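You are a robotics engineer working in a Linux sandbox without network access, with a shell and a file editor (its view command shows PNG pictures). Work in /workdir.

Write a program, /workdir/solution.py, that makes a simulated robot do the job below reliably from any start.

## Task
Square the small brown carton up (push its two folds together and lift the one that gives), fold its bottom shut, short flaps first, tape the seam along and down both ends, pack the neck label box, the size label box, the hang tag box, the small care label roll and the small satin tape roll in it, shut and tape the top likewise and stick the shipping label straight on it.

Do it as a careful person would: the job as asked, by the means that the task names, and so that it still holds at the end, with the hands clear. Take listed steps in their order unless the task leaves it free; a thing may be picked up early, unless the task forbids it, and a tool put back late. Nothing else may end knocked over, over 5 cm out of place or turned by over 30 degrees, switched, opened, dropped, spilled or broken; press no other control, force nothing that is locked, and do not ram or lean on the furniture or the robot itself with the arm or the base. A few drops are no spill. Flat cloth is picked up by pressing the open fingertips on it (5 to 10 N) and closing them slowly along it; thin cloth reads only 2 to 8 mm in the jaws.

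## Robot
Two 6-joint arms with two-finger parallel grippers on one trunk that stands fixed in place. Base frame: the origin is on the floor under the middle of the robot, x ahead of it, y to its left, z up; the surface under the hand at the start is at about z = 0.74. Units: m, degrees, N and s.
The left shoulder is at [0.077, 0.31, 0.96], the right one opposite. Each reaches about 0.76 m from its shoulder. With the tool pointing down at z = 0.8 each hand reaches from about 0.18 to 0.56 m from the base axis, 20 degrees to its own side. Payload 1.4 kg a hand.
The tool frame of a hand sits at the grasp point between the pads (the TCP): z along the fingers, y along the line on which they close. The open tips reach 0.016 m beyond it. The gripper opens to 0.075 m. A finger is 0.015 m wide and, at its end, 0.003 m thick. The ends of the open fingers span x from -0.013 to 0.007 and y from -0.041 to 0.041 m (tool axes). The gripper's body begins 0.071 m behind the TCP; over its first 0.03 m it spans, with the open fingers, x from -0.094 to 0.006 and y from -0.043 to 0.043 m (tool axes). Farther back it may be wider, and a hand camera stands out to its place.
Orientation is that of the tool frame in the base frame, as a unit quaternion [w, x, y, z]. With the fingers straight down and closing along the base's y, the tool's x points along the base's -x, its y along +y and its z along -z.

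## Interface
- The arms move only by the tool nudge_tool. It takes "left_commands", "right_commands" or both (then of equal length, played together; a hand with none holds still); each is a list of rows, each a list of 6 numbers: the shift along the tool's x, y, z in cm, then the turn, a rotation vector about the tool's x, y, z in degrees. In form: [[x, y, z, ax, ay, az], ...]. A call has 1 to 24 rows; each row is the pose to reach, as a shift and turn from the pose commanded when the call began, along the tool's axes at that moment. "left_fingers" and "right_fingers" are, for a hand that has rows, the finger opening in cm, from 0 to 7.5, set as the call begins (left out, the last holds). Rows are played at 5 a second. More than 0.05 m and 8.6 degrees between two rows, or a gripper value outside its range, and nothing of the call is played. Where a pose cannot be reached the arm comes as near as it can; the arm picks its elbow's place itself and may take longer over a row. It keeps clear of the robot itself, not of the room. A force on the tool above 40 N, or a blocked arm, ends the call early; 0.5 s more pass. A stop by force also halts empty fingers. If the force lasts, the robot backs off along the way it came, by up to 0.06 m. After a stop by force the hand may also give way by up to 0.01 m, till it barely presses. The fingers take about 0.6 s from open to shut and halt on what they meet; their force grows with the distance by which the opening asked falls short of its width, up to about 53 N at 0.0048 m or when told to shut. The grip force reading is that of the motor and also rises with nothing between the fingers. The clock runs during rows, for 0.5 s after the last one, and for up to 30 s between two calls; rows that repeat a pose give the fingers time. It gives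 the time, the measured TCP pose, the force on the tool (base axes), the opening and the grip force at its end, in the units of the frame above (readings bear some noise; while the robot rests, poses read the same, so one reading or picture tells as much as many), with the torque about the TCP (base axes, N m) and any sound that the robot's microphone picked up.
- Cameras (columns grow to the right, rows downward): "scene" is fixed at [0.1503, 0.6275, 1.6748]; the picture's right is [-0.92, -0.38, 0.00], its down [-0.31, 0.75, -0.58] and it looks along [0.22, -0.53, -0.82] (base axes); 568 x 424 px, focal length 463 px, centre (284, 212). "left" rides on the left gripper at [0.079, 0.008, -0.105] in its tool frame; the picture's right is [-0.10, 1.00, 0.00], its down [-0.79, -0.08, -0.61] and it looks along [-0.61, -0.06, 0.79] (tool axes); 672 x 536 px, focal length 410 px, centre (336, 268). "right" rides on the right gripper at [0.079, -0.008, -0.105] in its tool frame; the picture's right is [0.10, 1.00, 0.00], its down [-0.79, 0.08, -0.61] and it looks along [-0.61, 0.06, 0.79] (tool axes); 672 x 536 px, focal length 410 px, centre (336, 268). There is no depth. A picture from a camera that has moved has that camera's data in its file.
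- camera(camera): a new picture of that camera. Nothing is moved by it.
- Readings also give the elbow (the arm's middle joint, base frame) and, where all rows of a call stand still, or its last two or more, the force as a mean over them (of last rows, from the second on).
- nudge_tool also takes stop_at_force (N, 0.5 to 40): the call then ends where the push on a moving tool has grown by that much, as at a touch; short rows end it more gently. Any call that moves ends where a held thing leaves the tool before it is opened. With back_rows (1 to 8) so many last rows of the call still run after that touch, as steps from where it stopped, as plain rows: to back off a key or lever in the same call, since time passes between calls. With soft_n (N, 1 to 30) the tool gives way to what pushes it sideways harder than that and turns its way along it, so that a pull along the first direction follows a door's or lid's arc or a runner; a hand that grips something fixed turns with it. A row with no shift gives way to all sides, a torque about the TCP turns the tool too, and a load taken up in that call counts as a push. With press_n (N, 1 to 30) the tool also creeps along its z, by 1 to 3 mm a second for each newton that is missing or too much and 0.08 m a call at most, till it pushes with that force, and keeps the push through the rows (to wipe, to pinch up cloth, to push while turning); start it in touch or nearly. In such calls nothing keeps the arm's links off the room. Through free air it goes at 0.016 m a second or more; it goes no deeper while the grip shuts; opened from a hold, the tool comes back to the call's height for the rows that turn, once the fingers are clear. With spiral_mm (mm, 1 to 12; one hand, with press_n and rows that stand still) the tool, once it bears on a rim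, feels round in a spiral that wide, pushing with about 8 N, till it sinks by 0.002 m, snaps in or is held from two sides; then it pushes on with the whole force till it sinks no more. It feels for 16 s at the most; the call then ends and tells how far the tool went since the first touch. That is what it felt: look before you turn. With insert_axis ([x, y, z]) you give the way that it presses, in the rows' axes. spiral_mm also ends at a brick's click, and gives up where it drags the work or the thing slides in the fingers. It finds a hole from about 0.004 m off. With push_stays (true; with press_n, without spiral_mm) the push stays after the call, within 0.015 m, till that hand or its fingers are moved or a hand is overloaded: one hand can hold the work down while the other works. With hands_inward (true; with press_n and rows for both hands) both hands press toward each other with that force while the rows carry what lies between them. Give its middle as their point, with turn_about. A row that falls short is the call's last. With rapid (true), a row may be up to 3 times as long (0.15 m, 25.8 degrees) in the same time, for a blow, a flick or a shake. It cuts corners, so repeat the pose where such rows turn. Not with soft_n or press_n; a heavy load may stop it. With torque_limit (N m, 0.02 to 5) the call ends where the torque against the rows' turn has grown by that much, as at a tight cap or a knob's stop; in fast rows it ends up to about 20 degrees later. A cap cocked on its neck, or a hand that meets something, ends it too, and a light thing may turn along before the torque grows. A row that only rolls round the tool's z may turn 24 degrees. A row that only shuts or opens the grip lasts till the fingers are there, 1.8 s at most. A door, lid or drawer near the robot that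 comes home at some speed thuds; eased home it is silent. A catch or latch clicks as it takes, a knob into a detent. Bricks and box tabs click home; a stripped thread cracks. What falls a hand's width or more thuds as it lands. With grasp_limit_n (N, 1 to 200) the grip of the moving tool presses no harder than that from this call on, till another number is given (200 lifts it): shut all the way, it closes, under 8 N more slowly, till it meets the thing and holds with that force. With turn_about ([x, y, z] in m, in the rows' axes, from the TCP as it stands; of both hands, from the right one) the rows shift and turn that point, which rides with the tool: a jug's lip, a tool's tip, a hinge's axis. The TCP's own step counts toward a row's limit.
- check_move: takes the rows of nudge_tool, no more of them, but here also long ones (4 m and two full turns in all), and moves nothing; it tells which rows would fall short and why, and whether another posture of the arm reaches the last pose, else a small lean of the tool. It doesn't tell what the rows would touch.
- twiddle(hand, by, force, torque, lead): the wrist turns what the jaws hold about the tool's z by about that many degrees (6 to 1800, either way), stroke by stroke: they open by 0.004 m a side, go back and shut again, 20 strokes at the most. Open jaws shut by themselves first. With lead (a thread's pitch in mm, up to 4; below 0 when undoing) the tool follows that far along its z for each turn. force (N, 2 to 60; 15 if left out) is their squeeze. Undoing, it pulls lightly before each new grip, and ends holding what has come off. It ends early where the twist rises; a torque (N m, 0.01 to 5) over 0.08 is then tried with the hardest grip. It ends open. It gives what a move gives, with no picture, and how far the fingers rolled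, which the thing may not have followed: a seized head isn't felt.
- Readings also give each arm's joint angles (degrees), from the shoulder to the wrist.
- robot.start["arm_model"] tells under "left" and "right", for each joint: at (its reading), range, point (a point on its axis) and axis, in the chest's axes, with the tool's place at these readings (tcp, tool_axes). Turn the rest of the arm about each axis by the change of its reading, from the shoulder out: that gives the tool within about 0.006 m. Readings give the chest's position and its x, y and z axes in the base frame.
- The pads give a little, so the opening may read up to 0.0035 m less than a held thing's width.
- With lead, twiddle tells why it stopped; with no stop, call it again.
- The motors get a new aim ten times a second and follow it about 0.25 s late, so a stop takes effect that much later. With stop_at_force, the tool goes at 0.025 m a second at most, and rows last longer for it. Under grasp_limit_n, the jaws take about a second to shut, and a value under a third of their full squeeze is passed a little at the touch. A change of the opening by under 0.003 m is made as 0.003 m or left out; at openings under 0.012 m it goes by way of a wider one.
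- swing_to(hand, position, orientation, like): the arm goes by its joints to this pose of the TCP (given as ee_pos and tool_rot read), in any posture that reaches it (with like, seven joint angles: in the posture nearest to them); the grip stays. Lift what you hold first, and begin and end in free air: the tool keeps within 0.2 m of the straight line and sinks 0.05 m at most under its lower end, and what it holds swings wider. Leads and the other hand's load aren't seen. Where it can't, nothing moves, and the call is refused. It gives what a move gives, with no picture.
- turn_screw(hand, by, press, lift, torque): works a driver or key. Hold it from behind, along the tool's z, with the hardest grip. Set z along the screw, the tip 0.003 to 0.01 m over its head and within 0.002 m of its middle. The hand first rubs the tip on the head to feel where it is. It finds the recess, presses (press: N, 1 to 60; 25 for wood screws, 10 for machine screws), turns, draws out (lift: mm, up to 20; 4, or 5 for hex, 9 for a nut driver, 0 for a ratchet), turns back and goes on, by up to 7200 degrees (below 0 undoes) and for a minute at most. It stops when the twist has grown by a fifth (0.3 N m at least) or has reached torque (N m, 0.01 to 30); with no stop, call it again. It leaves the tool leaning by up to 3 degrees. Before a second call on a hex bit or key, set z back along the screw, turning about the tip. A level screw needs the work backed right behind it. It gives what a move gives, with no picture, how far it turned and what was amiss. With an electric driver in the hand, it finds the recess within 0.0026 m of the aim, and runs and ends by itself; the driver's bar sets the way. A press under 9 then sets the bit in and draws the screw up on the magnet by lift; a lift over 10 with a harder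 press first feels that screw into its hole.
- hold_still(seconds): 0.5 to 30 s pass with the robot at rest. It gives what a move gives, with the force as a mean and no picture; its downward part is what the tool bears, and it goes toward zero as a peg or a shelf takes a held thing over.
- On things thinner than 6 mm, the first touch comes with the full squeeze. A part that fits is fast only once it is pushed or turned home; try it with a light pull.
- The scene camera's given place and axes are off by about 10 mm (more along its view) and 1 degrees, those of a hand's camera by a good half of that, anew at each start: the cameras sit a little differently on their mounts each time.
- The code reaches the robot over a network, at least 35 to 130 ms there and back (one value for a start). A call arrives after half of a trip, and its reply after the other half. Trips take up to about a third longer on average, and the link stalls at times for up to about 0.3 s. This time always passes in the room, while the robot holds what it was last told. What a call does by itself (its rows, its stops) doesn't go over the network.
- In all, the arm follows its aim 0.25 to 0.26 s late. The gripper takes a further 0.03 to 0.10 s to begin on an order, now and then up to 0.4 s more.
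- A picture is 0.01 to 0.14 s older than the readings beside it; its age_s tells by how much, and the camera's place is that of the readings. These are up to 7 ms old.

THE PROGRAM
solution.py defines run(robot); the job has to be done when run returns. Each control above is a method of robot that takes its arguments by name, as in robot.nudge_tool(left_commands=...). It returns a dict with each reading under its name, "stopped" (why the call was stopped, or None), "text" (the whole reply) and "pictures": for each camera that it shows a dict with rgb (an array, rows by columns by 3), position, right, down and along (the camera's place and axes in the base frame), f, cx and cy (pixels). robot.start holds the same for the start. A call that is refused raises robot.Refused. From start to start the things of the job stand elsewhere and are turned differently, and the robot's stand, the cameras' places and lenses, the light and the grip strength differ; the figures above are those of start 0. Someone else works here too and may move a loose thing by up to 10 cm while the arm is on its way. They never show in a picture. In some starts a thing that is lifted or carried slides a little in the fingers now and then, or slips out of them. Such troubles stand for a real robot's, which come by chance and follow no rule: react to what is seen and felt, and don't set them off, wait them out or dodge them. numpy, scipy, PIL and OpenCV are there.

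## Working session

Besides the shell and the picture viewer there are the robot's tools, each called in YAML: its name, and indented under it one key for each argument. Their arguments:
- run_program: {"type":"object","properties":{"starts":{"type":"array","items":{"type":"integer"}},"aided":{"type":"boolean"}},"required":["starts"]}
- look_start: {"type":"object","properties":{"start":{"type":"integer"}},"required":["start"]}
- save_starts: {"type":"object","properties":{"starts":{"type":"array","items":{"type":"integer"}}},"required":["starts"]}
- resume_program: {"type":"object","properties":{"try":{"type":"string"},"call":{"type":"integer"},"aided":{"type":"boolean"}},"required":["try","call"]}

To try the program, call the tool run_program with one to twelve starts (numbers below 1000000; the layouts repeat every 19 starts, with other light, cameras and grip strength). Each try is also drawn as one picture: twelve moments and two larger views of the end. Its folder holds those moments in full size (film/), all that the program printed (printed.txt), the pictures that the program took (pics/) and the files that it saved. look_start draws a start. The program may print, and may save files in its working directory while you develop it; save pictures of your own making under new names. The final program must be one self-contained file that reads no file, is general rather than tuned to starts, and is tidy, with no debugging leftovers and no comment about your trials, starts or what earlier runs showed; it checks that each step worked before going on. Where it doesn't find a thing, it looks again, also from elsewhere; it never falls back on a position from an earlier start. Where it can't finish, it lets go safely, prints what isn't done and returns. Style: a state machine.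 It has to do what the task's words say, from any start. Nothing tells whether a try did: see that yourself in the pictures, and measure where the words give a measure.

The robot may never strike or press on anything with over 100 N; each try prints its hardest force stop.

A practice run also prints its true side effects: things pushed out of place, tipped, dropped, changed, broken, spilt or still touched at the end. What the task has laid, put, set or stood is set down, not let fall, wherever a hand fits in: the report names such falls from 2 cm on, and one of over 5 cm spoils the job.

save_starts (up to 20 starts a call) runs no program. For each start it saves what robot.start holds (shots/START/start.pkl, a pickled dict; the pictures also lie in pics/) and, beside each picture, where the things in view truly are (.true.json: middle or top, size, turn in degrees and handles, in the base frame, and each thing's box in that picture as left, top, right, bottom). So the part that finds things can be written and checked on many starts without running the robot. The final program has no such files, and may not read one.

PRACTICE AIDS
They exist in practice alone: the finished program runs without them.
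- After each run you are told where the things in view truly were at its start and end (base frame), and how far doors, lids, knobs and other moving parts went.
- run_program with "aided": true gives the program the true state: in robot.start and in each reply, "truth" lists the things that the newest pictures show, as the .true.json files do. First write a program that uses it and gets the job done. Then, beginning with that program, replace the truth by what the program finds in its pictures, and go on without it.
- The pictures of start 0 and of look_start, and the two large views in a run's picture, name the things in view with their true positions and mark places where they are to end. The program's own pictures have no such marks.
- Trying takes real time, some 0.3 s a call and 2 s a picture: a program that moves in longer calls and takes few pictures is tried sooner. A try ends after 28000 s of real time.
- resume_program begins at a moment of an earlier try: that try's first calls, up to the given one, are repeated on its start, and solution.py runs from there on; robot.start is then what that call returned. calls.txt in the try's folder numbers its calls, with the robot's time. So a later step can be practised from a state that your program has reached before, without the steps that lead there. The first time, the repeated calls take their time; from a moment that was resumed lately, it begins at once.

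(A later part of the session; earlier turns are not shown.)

```bash
cd /workdir; cat dev/base0.py dev/ctl.py
```

```text
"""Exploration library."""
import math, pickle, os
import numpy as np
from scipy.spatial.transform import Rotation as Rot
rad, deg = np.radians, np.degrees
EX, EY, EZ = np.eye(3)
def V(*a): return np.array(a, float)
def unit(v): v=np.asarray(v,float); return v/np.linalg.norm(v)
def rot(axis, angle): return Rot.from_rotvec(unit(axis)*rad(angle)).as_matrix()
def rotvec(R): return Rot.from_matrix(R).as_rotvec()
def pose(R, p):
    T=np.eye(4); T[:3,:3]=R; T[:3,3]=p; return T
def inv(T): return pose(T[:3,:3].T, -T[:3,:3].T@T[:3,3])
def frame(z, x):
    z=unit(z); x=unit(np.asarray(x,float)-np.dot(x,z)*z); return np.column_stack([x,np.cross(z,x),z])
def q2R(q): return Rot.from_quat([q[1],q[2],q[3],q[0]]).as_matrix()
def R2q(R):
    q=Rot.from_matrix(R).as_quat(); return [float(q[3]),float(q[0]),float(q[1]),float(q[2])]
def down(yaw=0, pitch=0, roll=0):
    """tool down; yaw about z; pitch>0 leans the tips away (along yaw direction); roll>0 leans tips to the left"""
    return rot(EZ,yaw)@rot(EY,-pitch)@rot(EX,roll)@np.diag([-1.,1,-1])
def shift(T,d): T=T.copy(); T[:3,3]+=d; return T
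def blend(A,B,t):
    return pose(A[:3,:3]@Rot.from_rotvec(t*rotvec(A[:3,:3].T@B[:3,:3])).as_matrix(), A[:3,3]*(1-t)+B[:3,3]*t)
def gap(A,B): return np.linalg.norm(A[:3,3]-B[:3,3]), deg(np.linalg.norm(rotvec(A[:3,:3].T@B[:3,:3])))
def line(A,B,step=0.03,turn=7.0,n=None):
    d,a=gap(A,B); n=n or max(1,math.ceil(max(d/step,a/turn)))
    return [blend(A,B,(i+1)/n) for i in range(n)]
def path(A,ways,step=0.03,turn=7.0):
    out=[]
    for B in ways:
        out+=line(A,B,step,turn); A=B
    return out
LO=V(-148,-88,2,-88,2,-118); HI=V(173,118,175,88,178,118)
L0,L1,L2,L3,LA,LB,BEND=0.02,0.264,0.2522,0.0726,0.16774,0.04397,13.77
def fk_all(side,q):
    s=1 if side=='left' else -1
    yaw=-s*rad(q[0]); r=V(math.cos(yaw),math.sin(yaw),0); n=V(-r[1],r[0],0)
    d=lambda a: r*math.sin(rad(a))+EZ*math.cos(rad(a))
    B=V(0.06,s*0.3,0.96); S=B+L0*r; E=S+L1*d(q[1]); F=E+L2*d(q[1]+q[2]-BEND)
    u=d(q[1]+q[2]+q[3]); w=d(q[1]+q[2]+q[3]+90); W=F+L3*u
    b=s*rad(q[4]-90); z=u*math.cos(b)+n*math.sin(b); y0=np.cross(z,w)
    c=-s*rad(q[5]); x=w*math.cos(c)+y0*math.sin(c)
    T=pose(np.column_stack([x,np.cross(z,x),z]), W+LA*z+LB*x)
    axes=[-s*EZ,n,n,n,-s*w,-s*z]; pts=[B,S,E,F,W,W]
    return T,axes,pts
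def fk(side,q): return fk_all(side,q)[0]
def jac(side,q):
    T,axes,pts=fk_all(side,q)
    return np.array([np.r_[np.cross(a,T[:3,3]-p),a] for a,p in zip(axes,pts)]).T
def ik(side,T):
    s=1 if side=='left' else -1
    x,z,p=T[:3,0],T[:3,2],T[:3,3]
    W=p-LA*z-LB*x-V(0.06,s*0.3,0.96)
    yaw=math.atan2(W[1],W[0]); r=V(math.cos(yaw),math.sin(yaw),0); n=V(-r[1],r[0],0)
    b=math.asin(np.clip(z@n,-1,1)); a=math.atan2(z@r,z[2])%(2*math.pi)
    fr=W@r-L0-L3*math.sin(a); fz=W[2]-L3*math.cos(a)
    c=(fr*fr+fz*fz-L1*L1-L2*L2)/(2*L1*L2)
    if abs(c)>1: return None
    e=math.acos(c); q2=math.atan2(fr,fz)-math.atan2(L2*math.sin(e),L1+L2*c)
    w=r*math.cos(a)-EZ*math.sin(a)
    q6=-s*math.atan2(x@np.cross(z,w),x@w)
    q3=deg(e)+BEND
    return V(-s*deg(yaw),deg(q2),q3,deg(a)-deg(q2)-q3,90+s*deg(b),deg(q6))
def margin(side,T):
    q=ik(side,T)
    if q is None: return -99
    return min(np.min(q-LO),np.min(HI-q),q[2]-BEND-8)
SIDES=('left','right')
class Bot:
    def __init__(s,robot,cmd=None):
        s.robot=robot; s.log=[]; s.take(robot.start)
        s.cmd={h:s.meas[h].copy() for h in SIDES}; s.n=0
    def take(s,r):
        if 'truth' in r: s.truth={t['name'].replace('small brown carton','c'):t for t in r['truth']}
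        if 'left_ee_pos' not in r: return
        s.r=r; s.t=r['time_s']
        s.meas={h:pose(q2R(r[h+'_tool_rot']),r[h+'_ee_pos']) for h in SIDES}
        s.q={h:np.delete(np.array(r[h+'_joint angles']),2) for h in SIDES}
        s.F={h:np.array(r.get(h+'_mean force',r[h+'_wrist_force'])) for h in SIDES}
        s.M={h:np.array(r[h+'_moment']) for h in SIDES}
        s.w={h:r[h+'_grip_width'] for h in SIDES}
    def note(s):
        s.log.append({h:(s.cmd[h].copy(),s.meas[h].copy(),s.q[h].copy(),s.F[h].copy(),s.M[h].copy()) for h in SIDES})
    def swing(s,h,T):
        r=s.robot.swing_to(hand=h,position=[float(v) for v in T[:3,3]],orientation=R2q(T[:3,:3]))
        s.take(r); s.cmd[h]=T.copy()
        if r['stopped']: print('swing stopped',r['stopped'])
        s.note(); return r
    def rows(s,h,poses):
        I=inv(s.cmd[h]); out=[]
        for P in poses:
            D=I@P; out.append([float(v) for v in np.r_[D[:3,3]*100,deg(rotvec(D[:3,:3]))]])
        return out
    def play(s,left=None,right=None,lf=None,rf=None,**kw):
        P={h:list(p) for h,p in (('left',left),('right',right)) if p is not None}
        for h,f in (('left',lf),('right',rf)):
            if f is not None and h not in P: P[h]=[s.cmd[h]]
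        n=max(len(p) for p in P.values())
        for h in P:
            P[h]+=[P[h][-1]]*(n-len(P[h]))
            m=min(margin(h,T) for T in P[h])
            if m<0: print('!! margin',h,round(m,1),[ (i,None if ik(h,T) is None else ik(h,T).round()) for i,T in enumerate(P[h]) if margin(h,T)<0][:1])
        for i in range(0,n,24):
            a={h+'_commands':s.rows(h,P[h][i:i+24]) for h in P}
            if i==0:
                if lf is not None: a['left_fingers']=lf*100
                if rf is not None: a['right_fingers']=rf*100
            r=s.robot.nudge_tool(**a,**kw); s.take(r)
            for h in P: s.cmd[h]=P[h][i:i+24][-1].copy()
            extra=[l for l in r['text'].split('\n') if not l.startswith(('left_','right_','chest','time_s')) and 'joints allow' not in l]
            if extra: print('  >',extra)
            if r['stopped']: return r
            s.note()
        return r
    def go(s,left=None,right=None,step=0.03,turn=7.0,**kw):
        a={}
        for h,T in (('left',left),('right',right)):
            if T is not None: a[h]=path(s.cmd[h],T if isinstance(T,list) else [T],step,turn)
        return s.play(**a,**kw)
    def pic(s,cam):
        r=s.robot.camera(camera=cam); s.take(r); return r['pictures'][cam]
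    def wait(s,t=0.5):
        r=s.robot.hold_still(seconds=t); s.take(r); s.note(); return r
    def show(s,tag='',hands=SIDES):
        for h in hands:
            print(f'{tag} t={s.t} {h[0]} p={s.meas[h][:3,3].round(4)} err_mm={((s.meas[h]-s.cmd[h])[:3,3]*1000).round(1)} rot={deg(rotvec(s.meas[h][:3,:3]@s.cmd[h][:3,:3].T)).round(1)} F={s.F[h].round(1)} M={s.M[h].round(2)} w={s.w[h]}')
    def save(s): pickle.dump(s.log,open('log.pkl','wb'))
CAMP={'left':V(0.079,0.008,-0.105),'right':V(0.079,-0.008,-0.105)}
CAMR={'left':frame(V(-.61,-.06,.79),V(-.10,1,0)),'right':frame(V(-.61,.06,.79),V(.10,1,0))}
def look(h,target,R,dist,u=336,v=150):
    ray=unit(V((u-336)/410.,(v-268)/410.,1))
    c=np.asarray(target)-dist*(R@CAMR[h]@ray)
    return pose(R,c-R@CAMP[h])
"""Exploration controller with calibration and friction feed-forward."""
from base0 import *
np.set_printoptions(suppress=True,precision=4,linewidth=200)
def pert(T,x): return T@pose(Rot.from_rotvec(rad(x[3:6])).as_matrix(),np.asarray(x[:3])/1000)
def grav(h,q):
    T,ax,pts=fk_all(h,q)
    B,S,E,F,W,_=pts
    ms=[(1,(S+E)/2,1.47),(2,(E+F)/2,0.98),(3,(F+W)/2,0.47),(4,W+0.03*T[:3,2],0.4),(5,W+0.09*T[:3,2],0.6)]
    return np.array([sum((c-pts[j])[0]*9.81*m*ax[j][1]-(c-pts[j])[1]*9.81*m*ax[j][0] for k,c,m in ms if k>=j) for j in range(6)])
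KP=V(80,80,80,10,10,10)
class Arm:
    def __init__(s,h,cal):
        s.h=h; s.off=np.array(cal['off']); s.mount=np.array(cal['mount'])
        s.B=shift(np.eye(4),V(.35,0,.8))@pert(np.eye(4),np.array(cal['base']))@shift(np.eye(4),-V(.35,0,.8))
        s.dir=np.zeros(6); s.trim=np.zeros(6); s.push=np.zeros(6); s.load=None
    def fk(s,q): return s.B@fk(s.h,q+s.off)
    def ik(s,T):
        q=ik(s.h,inv(s.B)@T); return None if q is None else q-s.off
    def margin(s,T):
        q=s.ik(T)
        return -99 if q is None else min(np.min(q-LO),np.min(HI-q),q[2]-BEND-8)
    def give(s,q,push):
        w=push.copy()
        if s.load is not None:
            m,c=s.load; f=V(0,0,9.81*m); w+=np.r_[f,np.cross(fk(s.h,q+s.off)[:3,:3]@c,f)]
        return deg(jac(s.h,q+s.off).T@w/KP)
    def band(s,q):
        G=np.abs(grav(s.h,q)); return V(.48,.38+.11*G[1],1.02,.72+.26*G[3],.92,.76)
class Bot:
    def __init__(s,robot,cal,state=None):
        s.robot=robot; s.arm={h:Arm(h,cal[h]) for h in SIDES}; s.truth={}; s.hist=[]
        s.take(robot.start); s.calls=0
        for h,a in s.arm.items():
            a.cmd=s.read[h].copy(); a.aim=s.q[h].copy()
        if state:
            s.calls=state['calls']
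            for h,a in s.arm.items(): a.cmd,a.aim,a.dir,a.trim,a.push,a.load=state[h]
            s.q,s.T,s.F,s.M,s.w,s.t=state['meas']
    def mark(s):
        s.calls+=1
        st={h:(a.cmd.copy(),a.aim.copy(),a.dir.copy(),a.trim.copy(),a.push.copy(),a.load) for h,a in s.arm.items()}
        st['calls']=s.calls; st['meas']=(s.q,s.T,s.F,s.M,s.w,s.t); st['truth']=s.truth
        os.makedirs('st',exist_ok=True); pickle.dump(st,open(f'st/{s.calls}.pkl','wb'))
    def goal(s,h): return s.arm[h].fk(s.arm[h].aim)
    def take(s,r):
        if 'truth' in r: s.truth={**s.truth,**{t['name'].replace('small brown carton','c'):t for t in r['truth']}}; s.seen=[t['name'].replace('small brown carton','c') for t in r['truth']]
        if 'left_ee_pos' not in r:
            if not hasattr(s,'q'): s.read={h:np.eye(4) for h in SIDES}; s.q={h:np.zeros(6) for h in SIDES}
            return
        s.r=r; s.t=r['time_s']
        s.read={h:pose(q2R(r[h+'_tool_rot']),r[h+'_ee_pos']) for h in SIDES}
        s.q={h:np.delete(np.array(r[h+'_joint angles']),2) for h in SIDES}
        s.T={h:s.arm[h].fk(s.q[h]) for h in SIDES}
        s.F={h:np.array(r.get(h+'_mean force',r[h+'_wrist_force'])) for h in SIDES}
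        s.M={h:np.array(r[h+'_moment']) for h in SIDES}
        s.w={h:r[h+'_grip_width'] for h in SIDES}
    def swing(s,h,T):
        a=s.arm[h]; q=a.ik(T); N=fk(h,q); q0=s.q[h]
        r=s.robot.swing_to(hand=h,position=[float(v) for v in N[:3,3]],orientation=R2q(N[:3,:3]))
        s.take(r); a.cmd=N; a.aim=s.q[h].copy(); a.dir=np.clip((q-s.q[h])/a.band(q),-1,1); a.trim[:]=0; a.push[:]=0
        if r['stopped']: print('swing stopped',r['stopped'])
        s.mark(); return r
    def play(s,left=None,right=None,lf=None,rf=None,**kw):
        P={h:list(p) for h,p in (('left',left),('right',right)) if p is not None}
        for h,f in (('left',lf),('right',rf)):
            if f is not None and h not in P: P[h]=[s.goal(h)]
        n=max(len(p) for p in P.values()); Q={}
        for h in P:
            a=s.arm[h]; P[h]+=[P[h][-1]]*(n-len(P[h])); Q[h]=[a.ik(T) for T in P[h]]
            bad=[(i,None if q is None else q.round()) for i,(q,T) in enumerate(zip(Q[h],P[h])) if a.margin(T)<-3]
            if bad: raise RuntimeError(f'{h} unreachable {bad[:2]} of {n}')
        return s.joints(Q,lf,rf,**kw)
    def joints(s,Q,lf=None,rf=None,lp=None,rp=None,**kw):
        N=len(next(iter(Q.values()))); PU={}
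        for h in Q:
            p=lp if h=='left' else rp; a=s.arm[h]
            if p is not None and np.ndim(p)==2: PU[h]=[np.r_[v,0,0,0][:6] for v in list(p)+[p[-1]]*(N-len(p))]
            else: p=a.push if p is None else np.r_[p,0,0,0][:6]; PU[h]=[a.push+(p-a.push)*(k+1)/N for k in range(N)]
            a.push=PU[h][-1]
        rows=[]; last={h:(s.arm[h].cmd,s.arm[h].aim,s.arm[h].dir) for h in Q}
        for k in range(len(next(iter(Q.values())))):
            new={}
            for h in Q:
                a=s.arm[h]; q=Q[h][k]; d=np.clip(last[h][2]+(q-last[h][1])/0.08,-1,1)
                new[h]=(fk(h,np.clip(q+a.band(q)*d+a.trim+a.give(q,PU[h][k]),LO+.2,HI-.2)),q,d)
            m=max(math.ceil(max(gap(last[h][0],new[h][0])[0]/.049,gap(last[h][0],new[h][0])[1]/8.5,1e-6)) for h in Q)
            for i in range(1,m): rows.append({h:(blend(last[h][0],new[h][0],i/m),last[h][1]+(new[h][1]-last[h][1])*i/m,new[h][2]) for h in Q})
            rows.append(new); last=new
        for i in range(0,len(rows),24):
            part=rows[i:i+24]; args={}
            for h in Q:
                I=inv(s.arm[h].cmd)
                args[h+'_commands']=[[float(v) for v in np.r_[(I@r[h][0])[:3,3]*100,deg(rotvec((I@r[h][0])[:3,:3]))]] for r in part]
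            if i==0:
                if lf is not None: args['left_fingers']=lf*100
                if rf is not None: args['right_fingers']=rf*100
            r=s.robot.nudge_tool(**args,**kw); s.take(r)
            for h in Q: s.arm[h].cmd,s.arm[h].aim,s.arm[h].dir=part[-1][h]
            extra=[l for l in r['text'].split('\n') if l and not l.startswith(('left_','right_','chest','time_s')) and 'joints allow' not in l and 'stops so far' not in l]
            if extra: print(f'  >{s.calls+1}',extra)
            if r['stopped'] or any('reach' in e for e in extra):
                s.mark()
                for h in Q: s.swing(h,s.T[h])
                r['stopped']=r['stopped'] or 'short'
                return r
            s.mark()
        return r
    def go(s,left=None,right=None,step=0.03,turn=6.5,**kw):
        a={}
        W={h:[s.goal(h)]+(T if isinstance(T,list) else [T]) for h,T in (('left',left),('right',right)) if T is not None}
        m=max(len(w) for w in W.values())
        for h in W: W[h]+=[W[h][-1]]*(m-len(W[h])); a[h]=[]
        for k in range(1,m):
            n=max(len(line(W[h][k-1],W[h][k],step,turn)) for h in W)
            for h in W: a[h]+=line(W[h][k-1],W[h][k],n=n)
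        return s.play(**a,**kw)
    def jgo(s,left=None,right=None,lf=None,rf=None,speed=1.0,**kw):
        G={h:s.arm[h].ik(T) for h,T in (('left',left),('right',right)) if T is not None}
        n=2
        for h,q in G.items():
            if q is None or s.arm[h].margin(s.arm[h].fk(q))<0: raise RuntimeError(f'{h} unreachable {q}')
            X=[fk(h,s.arm[h].aim+(q-s.arm[h].aim)*t) for t in np.linspace(0,1,6)]
            n=max(n,math.ceil(5*max(max(gap(A,B)[0]/.04,gap(A,B)[1]/7.5) for A,B in zip(X,X[1:]))/speed)+1)
        ts=np.minimum(np.arange(1,n+1)/(n-.6),1)
        return s.joints({h:[s.arm[h].aim+(q-s.arm[h].aim)*t for t in ts] for h,q in G.items()},lf,rf,**kw)
    def settle(s,*hands):
        Q={}
        for h in hands:
            a=s.arm[h]; e=a.aim-s.q[h]; flip=(e*a.dir<0)&(abs(e)>.15); same=(e*a.dir>=0)&(abs(e)>.1)
            a.trim=a.trim+e*same; a.dir=np.where(flip,np.sign(e),a.dir); Q[h]=[a.aim]
        s.joints(Q)
    def pic(s,cam):
        r=s.robot.camera(camera=cam); s.take(r); p=r['pictures'][cam]
        T0=pose(np.column_stack([p['right'],p['down'],p['along']]),p['position'])
        if cam!='scene': T0=pert(s.arm[cam].fk(s.q[cam])@inv(fk(cam,s.q[cam]))@T0,s.arm[cam].mount)
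        p['T']=T0; s.mark(); pickle.dump((cam,T0,p['f'],s.T,{k:s.truth[k] for k in getattr(s,'seen',[])}),open(f'st/pic{s.calls}.pkl','wb')); return p
    def wait(s,t=0.5):
        r=s.robot.hold_still(seconds=t); s.take(r); s.mark(); return r
    def show(s,tag='',hands=SIDES):
        for h in hands:
            G=s.goal(h)
            print(f'#{s.calls} {tag} t={s.t} {h[0]} p={s.T[h][:3,3].round(3)} err={((s.T[h]-G)[:3,3]*1000).round(1)} dq={(s.q[h]-s.arm[h].aim).round(1)} F={s.F[h].round(1)} M={s.M[h].round(2)} w={s.w[h]}')
    def carton(s,tag='',cams=('scene',)):
        seen={} if cams else {k:s.truth[k] for k in s.seen}
        for c in cams:
            s.pic(c); seen.update({k:s.truth[k] for k in s.seen})
        c=seen.get('c')
        ab=lambda k:''.join(w[0] for w in k.split()[1:3])
        print(f'#{s.calls} {tag} t={s.t}',c and (c['centre'],c['yaw'],c['tilt']),' '.join(f"{ab(k)}={t['now']:.1f}" for k,t in sorted(seen.items()) if 'now' in t))
CAL7={'left':dict(off=[0.33,-0.23,0.56,4.54,1.49,-3.31],mount=[3.43,-7.72,-9.17,-0.5,0.07,-0.25],base=[18.73,-3.23,-2.3,0.83,-1.19,-0.21]),
      'right':dict(off=[0.09,-0.27,0.3,-0.82,0.42,0.1],mount=[2.09,2.66,1.55,-0.48,-0.42,-0.53],base=[-1.67,-1.22,1.97,-0.17,-0.53,0.0])}
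def tip(R,p): return pose(R,p-R[:,2]*.017-R[:,0]*.001)
def resume(robot,run,call,cal=CAL7):
    st=pickle.load(open(f'/workdir/runs/{run}/st/{call}.pkl','rb')); b=Bot(robot,cal,st); b.truth={**st['truth'],**b.truth}; return b
def view(b,h,target,direction,dist,v=130,near=None,mm=5):
    """reachable tool pose whose camera sees target at row v from the given direction"""
    a=b.arm[h]; best=None; d=unit(direction); q0=a.aim if near is None else near
    for vv in (v,v-50,v+50):
      ray=CAMR[h]@unit(V(0,(vv-268)/410.,1)); F=frame(ray,EX)
      for spin in range(0,360,10):
        R=rot(d,spin)@frame(d,V(.3,.2,1))@F.T; T=look(h,target,R,dist,v=vv)
        m=a.margin(T)
        if m<mm or T[2,3]<.83: continue
        c=np.abs(a.ik(T)-q0).max()-2*min(m,20)+abs(vv-v)*.5
        if best is None or c<best[0]: best=(c,T)
    return None if best is None else best[1]
```

```bash
cd /workdir; cat dev/plan.py dev/gun.py dev/pack.py dev/top.py dev/exp046.py
```

```text
from ctl import *
import time
def chain(side, Q):
    """Tool frames and link points for many joint vectors at once."""
    s = 1 if side == 'left' else -1
    q = rad(np.atleast_2d(Q)); zero = 0*q[:,0]
    r = np.stack([np.cos(q[:,0]), -s*np.sin(q[:,0]), zero], 1); n = np.stack([-r[:,1], r[:,0], zero], 1)
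    d = lambda a: r*np.sin(a)[:,None] + EZ*np.cos(a)[:,None]
    a = q[:,1:4].sum(1); S = V(0.06, s*0.3, 0.96) + L0*r; E = S + L1*d(q[:,1]); F = E + L2*d(q[:,1]+q[:,2]-rad(BEND))
    u, w = d(a), d(a+math.pi/2); W = F + L3*u
    b = (s*(q[:,4]-math.pi/2))[:,None]; z = u*np.cos(b) + n*np.sin(b)
    c = (-s*q[:,5])[:,None]; x = w*np.cos(c) + np.cross(z, w)*np.sin(c)
    return np.stack([x, np.cross(z, x), z], 2), W + LA*z + LB*x, S, E, F, W, w, n
def hand_balls(w):
    g = w*500; B = []
    for s in (1, -1):
        B += [(x, s*(g+y), z, r) for x,y,z,r in ((1.5,1.5,13,4.5),(0,2.5,5,6),(-1,3.5,-5,7),(-13,3.5,-5,7),(-3,6,-20,9),(-24,6,-20,9),(-6,10,-36,12),(-36,10,-36,12),(-8,14,-53,14),(-36,14,-53,14),(-62,14,-55,14),(-84,14,-58,13))]
    B += [(x, y, -77, 15) for x in (-83,-58,-32,-7) for y in (-32,-11,11,32)]
    B += [(-44, 0, z, 31) for z in (-112,-135,-158,-180)] + [(83,0,-122,21)] + [(x,0,-125,11) for x in (0,20,40,60)]
    return np.array(B, float)/1000
def balls(arm, Q, w, held=None):
    R, p, S, E, F, W, wv, n = chain(arm.h, np.atleast_2d(Q)+arm.off)
    H = hand_balls(w) if held is None else np.vstack([hand_balls(w), held])
    X = [np.einsum('nij,kj->nki', R, H[:,:3]) + p[:,None]]
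    links = [(W-wv*t, .032) for t in (.045, .075)] + [(F-wv*.06+n*t, .036) for t in (-.015, .015)]
    links += [(E+(F-wv*.06-E)*t, .036) for t in np.linspace(0,.85,6)] + [(S+(E-S)*t, .042) for t in (.45,.65,.85)]
    X = np.concatenate(X+[np.stack([c for c,_ in links], 1)], 1)
    return X@arm.B[:3,:3].T + arm.B[:3,3], np.r_[H[:,3], [r for _,r in links]]
ROOM={'table':(pose(np.eye(3),V(.6,0,.69)),V(.5,.9,.05)),'platform':(pose(np.eye(3),V(0,0,.825)),V(.167,.45,.035)),'mast':(pose(np.eye(3),V(-.045,0,1.2)),V(.025,.025,.35))}
def box_gaps(X, r, boxes):
    """Gap between each posture's balls and each box: (postures, boxes)."""
    out = []
    for T, half in boxes:
        d = np.abs((X-T[:3,3])@T[:3,:3]) - half
        out.append((np.sqrt((np.maximum(d,0)**2).sum(2)) + np.minimum(d.max(2),0) - r).min(1))
    return np.stack(out, 1)
def ball_gap(X, r, Y, ry):
    d2 = (X**2).sum(-1)[...,None] + (Y**2).sum(-1)[...,None,:] - 2*X@np.swapaxes(Y,-1,-2)
    return (np.sqrt(np.maximum(d2,0)) - r[:,None] - ry).min((-1,-2))
REACH = V(.45,.45,.35,.25,.22,.1)*math.pi/180
def dense(qs, step=.012):
    out = [qs[0]]
    for a,b in zip(qs, qs[1:]):
        n = math.ceil(np.linalg.norm((b-a)*REACH)/step + 1e-9); out += [a+(b-a)*(i+1)/n for i in range(n)]
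    return np.array(out)
def plan(arm, q0, q1, w, boxes, other=None, held=None, keep=.025, rng=np.random.default_rng(1), patience=1500):
    def gaps(Q):
        X, r = balls(arm, Q, w, held); g = box_gaps(X, r, boxes)
        return (g if other is None else np.c_[g, ball_gap(X, r, *other)]), X
    ends, XE = gaps(np.array([q0, q1]))
    def free(a, b):
        g, X = gaps(dense([a, b]))
        far = np.linalg.norm(X[:,None]-XE[None], axis=3).max(2)
        return np.all(g >= np.minimum(keep, (ends[None] - .003 + .2*far[:,:,None]).min(1)))
    if free(q0, q1): return [q0, q1]
    lo = np.maximum(LO+3, np.minimum(q0,q1)-V(35,45,45,50,45,60)); hi = np.minimum(HI-3, np.maximum(q0,q1)+V(35,45,45,50,45,60)); lo[2] = max(lo[2], BEND+14)
    trees = [([q0],[-1]), ([q1],[-1])]
    def grow(tree, q, limit):
        i = int(np.argmin(np.linalg.norm((np.array(tree[0])-q)*REACH, axis=1)))
        while True:
            d = q-tree[0][i]; L = np.linalg.norm(d*REACH); new = q if L < .06 else tree[0][i] + d*.06/L
            if not free(tree[0][i], new): return False
            tree[0].append(new); tree[1].append(i); i = len(tree[0])-1; limit -= 1
            if L < .06 or limit == 0: return True
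    for k in range(patience):
        A, B = trees[k%2], trees[1-k%2]
        if grow(A, rng.uniform(lo, hi), 2) and grow(B, A[0][-1], -1): break
    else: return None
    def back(tree):
        i, out = len(tree[0])-1, []
        while i >= 0: out.append(tree[0][i]); i = tree[1][i]
        return out
    way = back(trees[0])[::-1] + back(trees[1])[1:]
    for k in range(40):
        if len(way) < 3: break
        i, j = sorted(rng.uniform(0, len(way)-1, 2))
        if int(i) == int(j): continue
        a, b = (way[int(t)] + (way[int(t)+1]-way[int(t)])*(t%1) for t in (i, j))
        if free(a, b): way = way[:int(i)+1] + [a, b] + way[int(j)+1:]
    return way
def paced(side, way, speed=1.):
    """Joint rows along the way, evenly spaced at a step that a row allows."""
    Q = dense(way, .004); R, p = chain(side, Q)[:2]
    turn = deg(np.arccos(np.clip((np.einsum('nij,nij->n', R[1:], R[:-1])-1)/2, -1, 1)))
    t = np.r_[0, np.cumsum(np.maximum(np.maximum(np.linalg.norm(np.diff(p,axis=0),axis=1)/.042, turn/7.6), np.abs(np.diff(Q,axis=0)).max(1)/9)+1e-9)]/speed
    n = math.ceil(t[-1]+.6); ts = np.minimum(np.arange(1, n+1)/(n-.6), 1)*t[-1]
    return list(np.column_stack([np.interp(ts, t, Q[:,j]) for j in range(6)]))
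def travel(b, boxes, left=None, right=None, lf=None, rf=None, speed=1., **kw):
    t0=time.process_time()
    boxes = list({**ROOM, **boxes}.values()); G = {h:b.arm[h].ik(T) for h,T in (('left',left),('right',right)) if T is not None}
    for h in G:
        if G[h] is None or b.arm[h].margin(b.arm[h].fk(G[h]))<-1: raise RuntimeError(f'{h} unreachable {G[h]}')
    W = {h:max(b.w[h], f or 0) for h,f in (('left',lf),('right',rf))}; held = {h:getattr(b.arm[h],'held',None) for h in SIDES}
    for order in (list(G), list(G)[::-1]):
        now = {h:b.arm[h].aim for h in SIDES}; rows = {}
        for h in order:
            o = SIDES[h=='left']; Y, ry = balls(b.arm[o], now[o], W[o], held[o])
            if len(G) == 2 and not rows and ball_gap(*balls(b.arm[h], G[h], W[h], held[h]), Y[0], ry)[0] < .02: break
            way = plan(b.arm[h], now[h], G[h], W[h], boxes, (Y[0], ry), held[h])
            if way is None: break
            rows[h] = paced(h, way, speed); now[h] = G[h]
        else: break
    else: raise RuntimeError('no way')
    if len(order) == 2:
        h, o = order; pad = lambda Q, n: Q + [Q[-1]]*(n-len(Q))
        for delay in range(0, len(rows[h])+3, 2):
            A, B = rows[h], [b.arm[o].aim]*delay + rows[o]; n = max(len(A), len(B)); A, B = pad(A, n), pad(B, n)
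            g = ball_gap(*balls(b.arm[h], A, W[h], held[h]), *balls(b.arm[o], B, W[o], held[o]))
            if g.min() >= min(.04, g[0]-.003, g[-1]-.003): break
        rows = {h:A, o:B}
    if time.process_time()-t0>1: print('plan took',round(time.process_time()-t0,1))
    return b.joints(rows, lf, rf, **kw)
def solve(arm, R, p):
    """Joint angles and the room to the nearest joint limit for many tool poses at once."""
    s = 1 if arm.h == 'left' else -1; I = inv(arm.B)
    R = I[:3,:3]@R; p = p@I[:3,:3].T + I[:3,3]; x, z = R[...,0], R[...,2]
    W = p - LA*z - LB*x - V(0.06, s*0.3, 0.96)
    x, z = np.broadcast_to(x, W.shape), np.broadcast_to(z, W.shape)
    yaw = np.arctan2(W[...,1], W[...,0]); c, sn = np.cos(yaw), np.sin(yaw)
    b = np.arcsin(np.clip(z[...,1]*c - z[...,0]*sn, -1, 1)); a = np.arctan2(z[...,0]*c + z[...,1]*sn, z[...,2]) % (2*math.pi)
    fr = np.hypot(W[...,0], W[...,1]) - L0 - L3*np.sin(a); fz = W[...,2] - L3*np.cos(a)
    e = np.arccos(np.clip((fr*fr + fz*fz - L1*L1 - L2*L2)/(2*L1*L2), -1, 1))
    q2 = np.arctan2(fr, fz) - np.arctan2(L2*np.sin(e), L1 + L2*np.cos(e))
    w = np.stack([c*np.cos(a), sn*np.cos(a), -np.sin(a)], -1)
    q6 = -s*np.arctan2((x*np.cross(z, w)).sum(-1), (x*w).sum(-1))
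    q = deg(np.stack([-s*yaw, q2, e + rad(BEND), a - q2 - e - rad(BEND), math.pi/2 + s*b, q6], -1)) - arm.off
    return q, np.minimum(np.minimum(q-LO, HI-q).min(-1), deg(e)-12)
def turns(axis, angles): return Rot.from_rotvec(np.outer(rad(np.atleast_1d(angles)), unit(axis))).as_matrix()
def leans(z0, most, step=12, spin=20):
    """Tool orientations whose z lies within an angle of z0."""
    F = frame(z0, V(-1,.01,.02)); out = []
    for t in np.arange(0, most+.1, step):
        for u in np.arange(0, 360, 360/max(1, round(360*math.sin(rad(t))/step))):
            out.append(F@rot(V(math.cos(rad(u)), math.sin(rad(u)), 0), t)@turns(EZ, np.arange(0, 360, spin)))
    return np.concatenate(out)
def rate(arm, Rs, tips, boxes, w=0, least=6):
    """For tool orientations held along the tip points: joint angles, joint room, gap to the boxes."""
    p = np.array(tips)[None] - (Rs@V(.001,0,.017))[:,None]
    q, m = solve(arm, Rs[:,None], p); m = m.min(1); ok = m > least; q, m = q[ok], m[ok]; g = np.full(len(q), .05)
    for k in range(len(tips)):
        X, r = balls(arm, q[:,k], w); far = np.r_[[False]*2, [True]*10, [False]*2, [True]*(len(r)-14)]
        g = np.minimum(g, box_gaps(X[:,far], r[far], list(ROOM.values())+list(boxes[k].values())).min(1))
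    return Rs[ok], q, m, g
def pair(b, Rs, tips, boxes, w=0, cost=None, top=60):
    C = {}
    for h in SIDES:
        R, q, m, g = rate(b.arm[h], Rs, tips[h], boxes, w); sc = np.minimum(m, 25)/25 + np.minimum(g, .012)/.006 - (cost(h, R) if cost else 0)
        i = np.argsort(-sc)[:top]; C[h] = R[i], q[i], sc[i], m[i], g[i]
    G = np.full((len(C['left'][0]), len(C['right'][0])), .04)
    for k in range(len(boxes)):
        X, r = balls(b.arm['left'], C['left'][1][:,k], w); Y, ry = balls(b.arm['right'], C['right'][1][:,k], w)
        G = np.minimum(G, [ball_gap(x, r, Y, ry) for x in X])
    i, j = np.unravel_index(np.argmax(C['left'][2][:,None] + C['right'][2] + G/.015), G.shape)
    print('pair', [(C[h][0][k][:,2].round(2), C[h][0][k][:,0].round(2), round(C[h][3][k]), round(C[h][4][k]*1000)) for h,k in zip(SIDES,(i,j))], round(G[i,j]*1000))
    return {'left':C['left'][0][i], 'right':C['right'][0][j]}
from steps import *
ROLLER=V(.1415,-.0505,0)
GRIP=pose(np.diag([1.,-1,-1]),V(-.037,-.019,-.005))
def gun_balls(G=GRIP):
    B=[(.038+.03*math.cos(a),.008+.03*math.sin(a),0,.03) for a in np.arange(0,6.28,1.05)]+[(.1415,-.0505,z,.014) for z in (-.015,.015)]+[(.12,-.03,0,.028)]+[(x,-.019,0,.02) for x in (-.14,-.11,-.08,-.05)]
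    B=np.array(B); I=inv(G); B[:,:3]=B[:,:3]@I[:3,:3].T+I[:3,3]; return B
def gun_of(b): t=b.truth['red tape gun']; return pose(rot(EZ,t['yaw']),t['centre'])
def take_gun(b,G,boxes,turn=55):
    arm=b.arm['right']; F=G@pose(rot(EY,-12)@np.diag([-1.,1,-1]),V(-.085,-.019,-.003))
    travel(b,boxes,right=shift(F,EZ*.06),rf=.05); b.go(right=F,step=.015); b.play(right=[F]*4,rf=0); b.show('forward',['right'])
    D=pose(rot(EZ,turn),F[:3,3])@pose(np.eye(3),-F[:3,3]); F2=D@F
    b.go(right=[shift(F,EZ*.02),shift(F2,EZ*.02)],step=.01); b.wait(.5); b.show('turned',['right']); lag(b,['right'])
    b.go(right=F2,step=.01); b.play(right=[F2]*3,rf=.05); b.go(right=shift(F2,EZ*.06)); G2=D@G; T=G2@GRIP
    print('margin',arm.margin(T),arm.ik(T))
    travel(b,{**boxes,'gun':(G2,V(.155,.063,.03))},right=shift(T,EZ*.07)); b.pic('right'); print(b.truth.get('red tape gun'),G2[:3,3],deg(math.atan2(G2[1,0],G2[0,0])))
    b.go(right=T,step=.015); b.play(right=[T]*4,rf=0); b.show('flipped',['right']); arm.held=gun_balls()
    b.go(right=shift(T,EZ*.07),step=.015); b.wait(.5); b.show('lifted',['right']); lag(b,['right']); b.pic('right'); print(b.truth.get('red tape gun'),(b.T['right']@inv(GRIP))[:3,3])
def gun_at(s,Y,Z,th,X=0.,z0=TZ+.127+.054):
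    c,n=math.cos(rad(th)),math.sin(rad(th)); R=rot(EZ,s[2])@np.column_stack([V(0,-n,-c),V(0,-c,n),-EX])
    return pose(R,local(s,X,Y,Z,z0)-R@ROLLER)@GRIP
def roller(b,s,z0=TZ+.127+.054):
    G=shift(b.T['right'],-b.fix)@inv(GRIP); p=rot(EZ,-s[2])@(G[:3,:3]@ROLLER+G[:3,3]-local(s,0,0,0,z0)); gx=rot(EZ,-s[2])@G[:3,0]
    t=b.truth.get('red tape gun'); e=(V(*t['centre'])-G[:3,3])*1000 if 'red tape gun' in b.seen else V(0)
    print('    roller',(p*1000).round(),'th',round(deg(math.atan2(-gx[1],-gx[2]))),'F',(rot(EZ,-s[2])@force(b,'right')).round(1),'true-model',e.round())
def roll(b,s,ways,step=.012,turn=5,**kw):
    """ways: (Y,Z,theta,FY,FZ)"""
    W=[]
    for p,q in zip(ways,ways[1:]):
        p,q=np.array(p,float),np.array(q,float); n=math.ceil(max(np.linalg.norm((q-p)[:2])/step,abs(q-p)[2]/turn,1)); W+=[p+(q-p)*(i+1)/n for i in range(n)]
    Ts=[shift(gun_at(s,*w[:3]),b.fix) for w in W]; F=[rot(EZ,s[2])@V(0,w[3],w[4]) for w in W]; r=(inv(GRIP)@np.r_[ROLLER,1])[:3]
    return b.play(right=Ts,rp=[np.r_[f,np.cross(T[:3,:3]@r,f)] for T,f in zip(Ts,F)],**kw)
def anchor(b,s,W,z0=TZ+.181):
    la,ra=b.arm['left'],b.arm['right']; Y,ry=balls(ra,np.array([ra.ik(gun_at(s,*w[:3],z0=z0)) for w in W]),.022,ra.held); Rs=leans(-EZ,66,11,20); best=(-9,)
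    for Ya in (-.03,.03,.08):
        p=local(s,.056,Ya,0,z0); R,q,m,g=rate(la,Rs,[p],[lump(s,z0-TZ)],least=10)
        if not len(q): continue
        X,r=balls(la,q[:,0],0); G=np.min([ball_gap(X,r,y,ry) for y in Y],0); sc=np.minimum(G,.03)/.01+np.minimum(g,.006)/.003+np.minimum(m,25)/25-R[:,2,2]; i=np.argmax(sc)
        if sc[i]>best[0]: best=(sc[i],tip(R[i],p),Ya,G[i],g[i],m[i],rot(EZ,-s[2])@R[i])
    print('anchor',best[2:]); return best[1]
def spit(h,s,z,roll,tau=15,beta=55,out=0.):
    sg=1 if h=='left' else -1; Rz=rot(EZ,s[2]); inward=-sg*EY
    R=Rz@frame(inward*math.cos(rad(tau))+(-EZ*math.cos(rad(beta))+EX*math.sin(rad(beta)))*math.sin(rad(tau)),rot(EY,roll-60)@-EZ)
    return tip(R,local(s,0,sg*(.1135+out),0,z))
def cage(h,s,out=0.,up=0.,w=.05,d=.02,top=.921):
    sg=1 if h=='left' else -1; inward=sg*unit(V(1,-1,0))
    p=local(s,*(V(-.0785*sg,.1135*sg,0)+inward*(w/2-.004-(.4 if sg>0 else .5)*d-out)+EZ*(up-d)),top)
    az=deg(math.atan2(p[1]-.3*sg,p[0]-.06)); return tip(rot(rot(EZ,az)@-EY,22 if sg>0 else 31)@down(s[2]-45),p)
from gun import *
from plan import hand_balls
FLOOR=.7475
def open_boxes(s,fl={}):
    K=upK(*s[:3]); K[2,3]=TZ+.054-.0; B=carton_boxes(K,90,{**{k+'t':90 for k in 'lrfb'},**fl}); return {k:v for k,v in B.items() if k[1]!='t'}
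def thread(arm,T,w,boxes,top,held=None,step=.018):
    """poses from T up to a height, keeping clear of the boxes and within reach"""
    out=[T]; bx=list(boxes.values()); rep=[]
    D=np.array([(x,y,a,c) for x in (-.01,-.005,0,.005,.01) for y in (-.004,0,.004) for a in (-5,-2.5,0,2.5,5) for c in (-2,0,2)])
    while out[-1][2,3]<top:
        R0,p0=out[-1][:3,:3],out[-1][:3,3]; ex=unit(R0[:,0]*V(1,1,0)); ey=np.cross(EZ,ex)
        R=Rot.from_rotvec(rad(np.outer(D[:,2],ey)+np.outer(D[:,3],ex))).as_matrix()@R0; p=p0+EZ*step+np.outer(D[:,0],ex)+np.outer(D[:,1],ey)
        q,m=solve(arm,R,p); m2=solve(arm,R,p+EZ*.04)[1]; X,r=balls(arm,q,w,held); g=box_gaps(X,r,bx).min(1)
        i=np.argmax(np.minimum(g,.016)/.003+np.minimum(m,12)/2+np.minimum(m2,12)/8-((D/V(.01,.004,5,2))**2).sum(1)*.1); out.append(pose(R[i],p[i])); rep.append((round(g[i]*1000),round(m[i])))
    print('thread',rep); return out
def good_balls(size,off):
    return np.array([(x,0,0,0.) for x in (0,)])
def pack_one(b,s,name,th,stcp,off,base,B):
    """off: how far the grasp lies beyond the middle, toward the far end"""
    arm=b.arm['left']; t=b.truth[name]; L,Wd,H=t['size']; c=V(*t['centre']); az=deg(math.atan2(c[1]-.3,c[0]-.06))
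    yaw=az if 'roll' in name else az+(t['yaw']-az+90)%180-90; hz=H-.016; w=min(.075,Wd+.022)
    G=tip(down(yaw,th),V(c[0],c[1],TZ+hz)+rot(EZ,yaw)@EX*(off+.007*math.tan(rad(th)))); print(name,'pick margin',round(arm.margin(G)),round(arm.margin(shift(G,EZ*.05))))
    others={k:v for k,v in B.items() if k!=name}; ob=open_boxes(s)
    travel(b,{**B,**ob},left=shift(G,EZ*.045),lf=w); b.go(left=G,step=.015); b.play(left=[G]*5,lf=0,grasp_limit_n=15); b.go(left=shift(G,EZ*.05)); b.show('lifted',['left'])
    O=inv(G)@pose(rot(EZ,yaw),c); pts=np.array([(x*(L/2-.012),y*(Wd/2-.012),z*(H/2-.012)) for x in (-1,0,1) for y in (-1,1) for z in (-1,1)])
    arm.held=np.c_[pts@O[:3,:3].T+O[:3,3],np.full(len(pts),.014)]
    P=lambda u,up=.003:tip(down(s[2]-90,th),local(s,0,-u-.007*math.tan(rad(th)),base+hz+up,FLOOR)); w2=Wd+.012
    print('place margin',round(arm.margin(P(stcp))),clear(arm,arm.ik(P(stcp)),w2,ob,.015))
    way=thread(arm,P(stcp-.006,.006),w2,ob,.975,arm.held)
    travel(b,{**others,**ob},left=way[-1]); b.play(left=way[::-1]+[P(stcp),P(stcp,0)]); lag(b,['left'])
    b.play(left=[P(stcp,0)]*2,lf=w2,grasp_limit_n=200); arm.held=None; b.play(left=way); b.pic('left'); B.pop(name)
    t=b.truth[name]; print('  ->',name,(rot(EZ,-s[2])@(V(*t['centre'])-local(s,0,0,0,FLOOR))*1000).round(),t['yaw'],t['tilt'],'carton',b.truth['c']['centre'],b.truth['c']['yaw'])
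from pack import *
import steps
Z0=TZ+.054
def upright(b):
    c=b.truth['c']; psi=c['yaw']+90; p=V(*c['centre'])-rot(EZ,psi)@V(.07675,.0026,0); return V(p[0],p[1],psi,90)
steps.standing=upright
def pinch_top(h,s,up=0.):
    sg=1 if h=='left' else -1; return tip(down(s[2],35),local(s,0,sg*.11175,.0465+.0765-.028+up,Z0))
def carry(b,s,s1,B):
    P=lambda q,up=0:{h:pinch_top(h,q,up) for h in SIDES}
    travel(b,{**B,**open_boxes(s)},**P(s,.05),lf=.04,rf=.04); b.go(**P(s),step=.015); b.play(**{h:[P(s)[h]]*4 for h in SIDES},lf=0,rf=0); flaps(b,'pinched')
    W=[(s,.006),(s,.012)]+[(s+(s1-s)*t,.012) for t in np.linspace(0,1,11)[1:]]
    b.play(**{h:[P(*w)[h] for w in W] for h in SIDES},lp=[EZ*2],rp=[EZ*2]); flaps(b,'moved'); lag(b)
    b.go(**P(s1),step=.006,lp=EZ*0,rp=EZ*0); loose(b); b.go(**P(s1,.05)); flaps(b,'free')
def tops(b,n): return b.truth[f"c {dict(b='front',f='back',l='left',r='right')[n]} top flap"]['now']
def close(b,s,B,z0=Z0):
    K=upK(*s[:3]); K[2,3]=z0; bx=lambda sf,bk,fr:carton_boxes(K,90,{'lb':sf,'rb':sf,'bb':bk,'fb':fr,**{k+'t':90 for k in 'lrfb'}}); arm=b.arm['left']; ra=b.arm['right']
    H=ramp(s,'l',100,31,6,-.017,z0=z0); H1=shift(ramp(s,'l',103,31,20,-.04,z0=z0),EZ*.09+rot(EZ,s[2])@V(0,-.03,0)); b.go(right=H,step=.01,rp=-EZ*3.5); flaps(b,'bridge')
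    def press(n,AL,spans,Bx,extra=1):
        P=lambda a:ramp2(s,n,a,17,40,AL,z0=z0); print([round(arm.margin(P(a))) for a in (0,45,93)])
        travel(b,{**B,**Bx},left=shift(P(0),EZ*.018),lf=0); b.go(left=P(0),step=.009,lp=-EZ*3)
        for a0,a1 in spans:
            W=np.linspace(a0,a1,2+int((a1-a0)/7))[1:]; e=dict(right=line(H,H1,n=3),rp=[EZ*0]) if (n,a0)==('b',46) else {}
            b.play(left=[P(a) for a in W],lp=[long_force(s,n,a)*extra for a in W],**e); flaps(b,f'{n}{a1}'); lag(b)
        return P
    press('b',-.085,((0,30),(30,46),(46,62),(62,93)),bx(95,0,0))
    H=tip(rot(EZ,s[2])@rot(EY,-38)@rot(EX,30)@down(),local(s,.035,-.09,.0535,z0))
    travel(b,{**B,**bx(90,88,0)},right=shift(H,EZ*.025)); b.go(right=H,step=.008); b.play(right=[H]*2,rp=-EZ*8); flaps(b,'anchor')
    b.go(left=shift(b.goal('left'),EZ*.04),lp=[EZ*0]); s=upright(b); K=upK(*s[:3]); K[2,3]=z0
    P=press('f',-.07,((0,46),(46,93)),bx(90,90,0),1.25)
    b.wait(4); b.play(left=[P(a) for a in (82,70,58,46,36)],lp=[EZ*0]); flaps(b,'free'); s=upright(b); K=upK(*s[:3]); K[2,3]=z0
    d=.0378; S=lambda a:straddle2(s,-.07675+d*math.sin(rad(a))-.003*math.cos(rad(a)),.03,d*math.cos(rad(a))+.003*math.sin(rad(a)),z0=z0)
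    travel(b,{**B,**bx(90,90,48)},left=shift(S(45),EZ*.02),lf=.075); W=np.linspace(45,90,7)
    b.play(left=[S(a) for a in W],lp=[flap_tip(s,'f',a)[1]*np.interp(a,[45,90],[1,9]) for a in W]); flaps(b,'straddle')
    b.play(left=[S(90)]*3,lp=-EZ*14,right=line(H,shift(H,EZ*.04),n=3),rp=[EZ*0]); flaps(b,'alone'); lag(b)
import sys; sys.path.insert(0,'/workdir/dev')
from gun import *
def run(robot):
    b=resume(robot,'045_start7',154); s=(.411,-.018,45,90); arm=b.arm['right']; arm.held=gun_balls(); arm.load=(.45,V(.062,-.01,0)); b.fix=V(.002,.002,.007)
    W=[(.10,.012,54,0,-5),(.112,.012,54,0,-3),(.130,.004,54,0,0),(.130,-.010,54,0,0),(.1255,-.010,54,-4.5,-1),(.1255,-.05,54,-4.5,0),(.1255,-.05,54,0,0),(.145,-.05,54,0,0),(.17,.05,20,0,0)]
    B={**things(b),**lump(s,.181)}; B.pop('red tape gun')
    for i,j in ((0,3),(3,4),(4,5),(5,8)):
        roll(b,s,W[i:j+1],step=.007); flaps(b,str(W[j])); roller(b,s)
    b.go(left=shift(b.goal('left'),EZ*.02),lp=[EZ*0])
    travel(b,B,left=view(b,'left',local(s,0,.11,.04),rot(EZ,45)@V(0,-.85,-.5),.26),right=gun_at(s,-.2,.06,0),lf=.075); b.pic('left')
```

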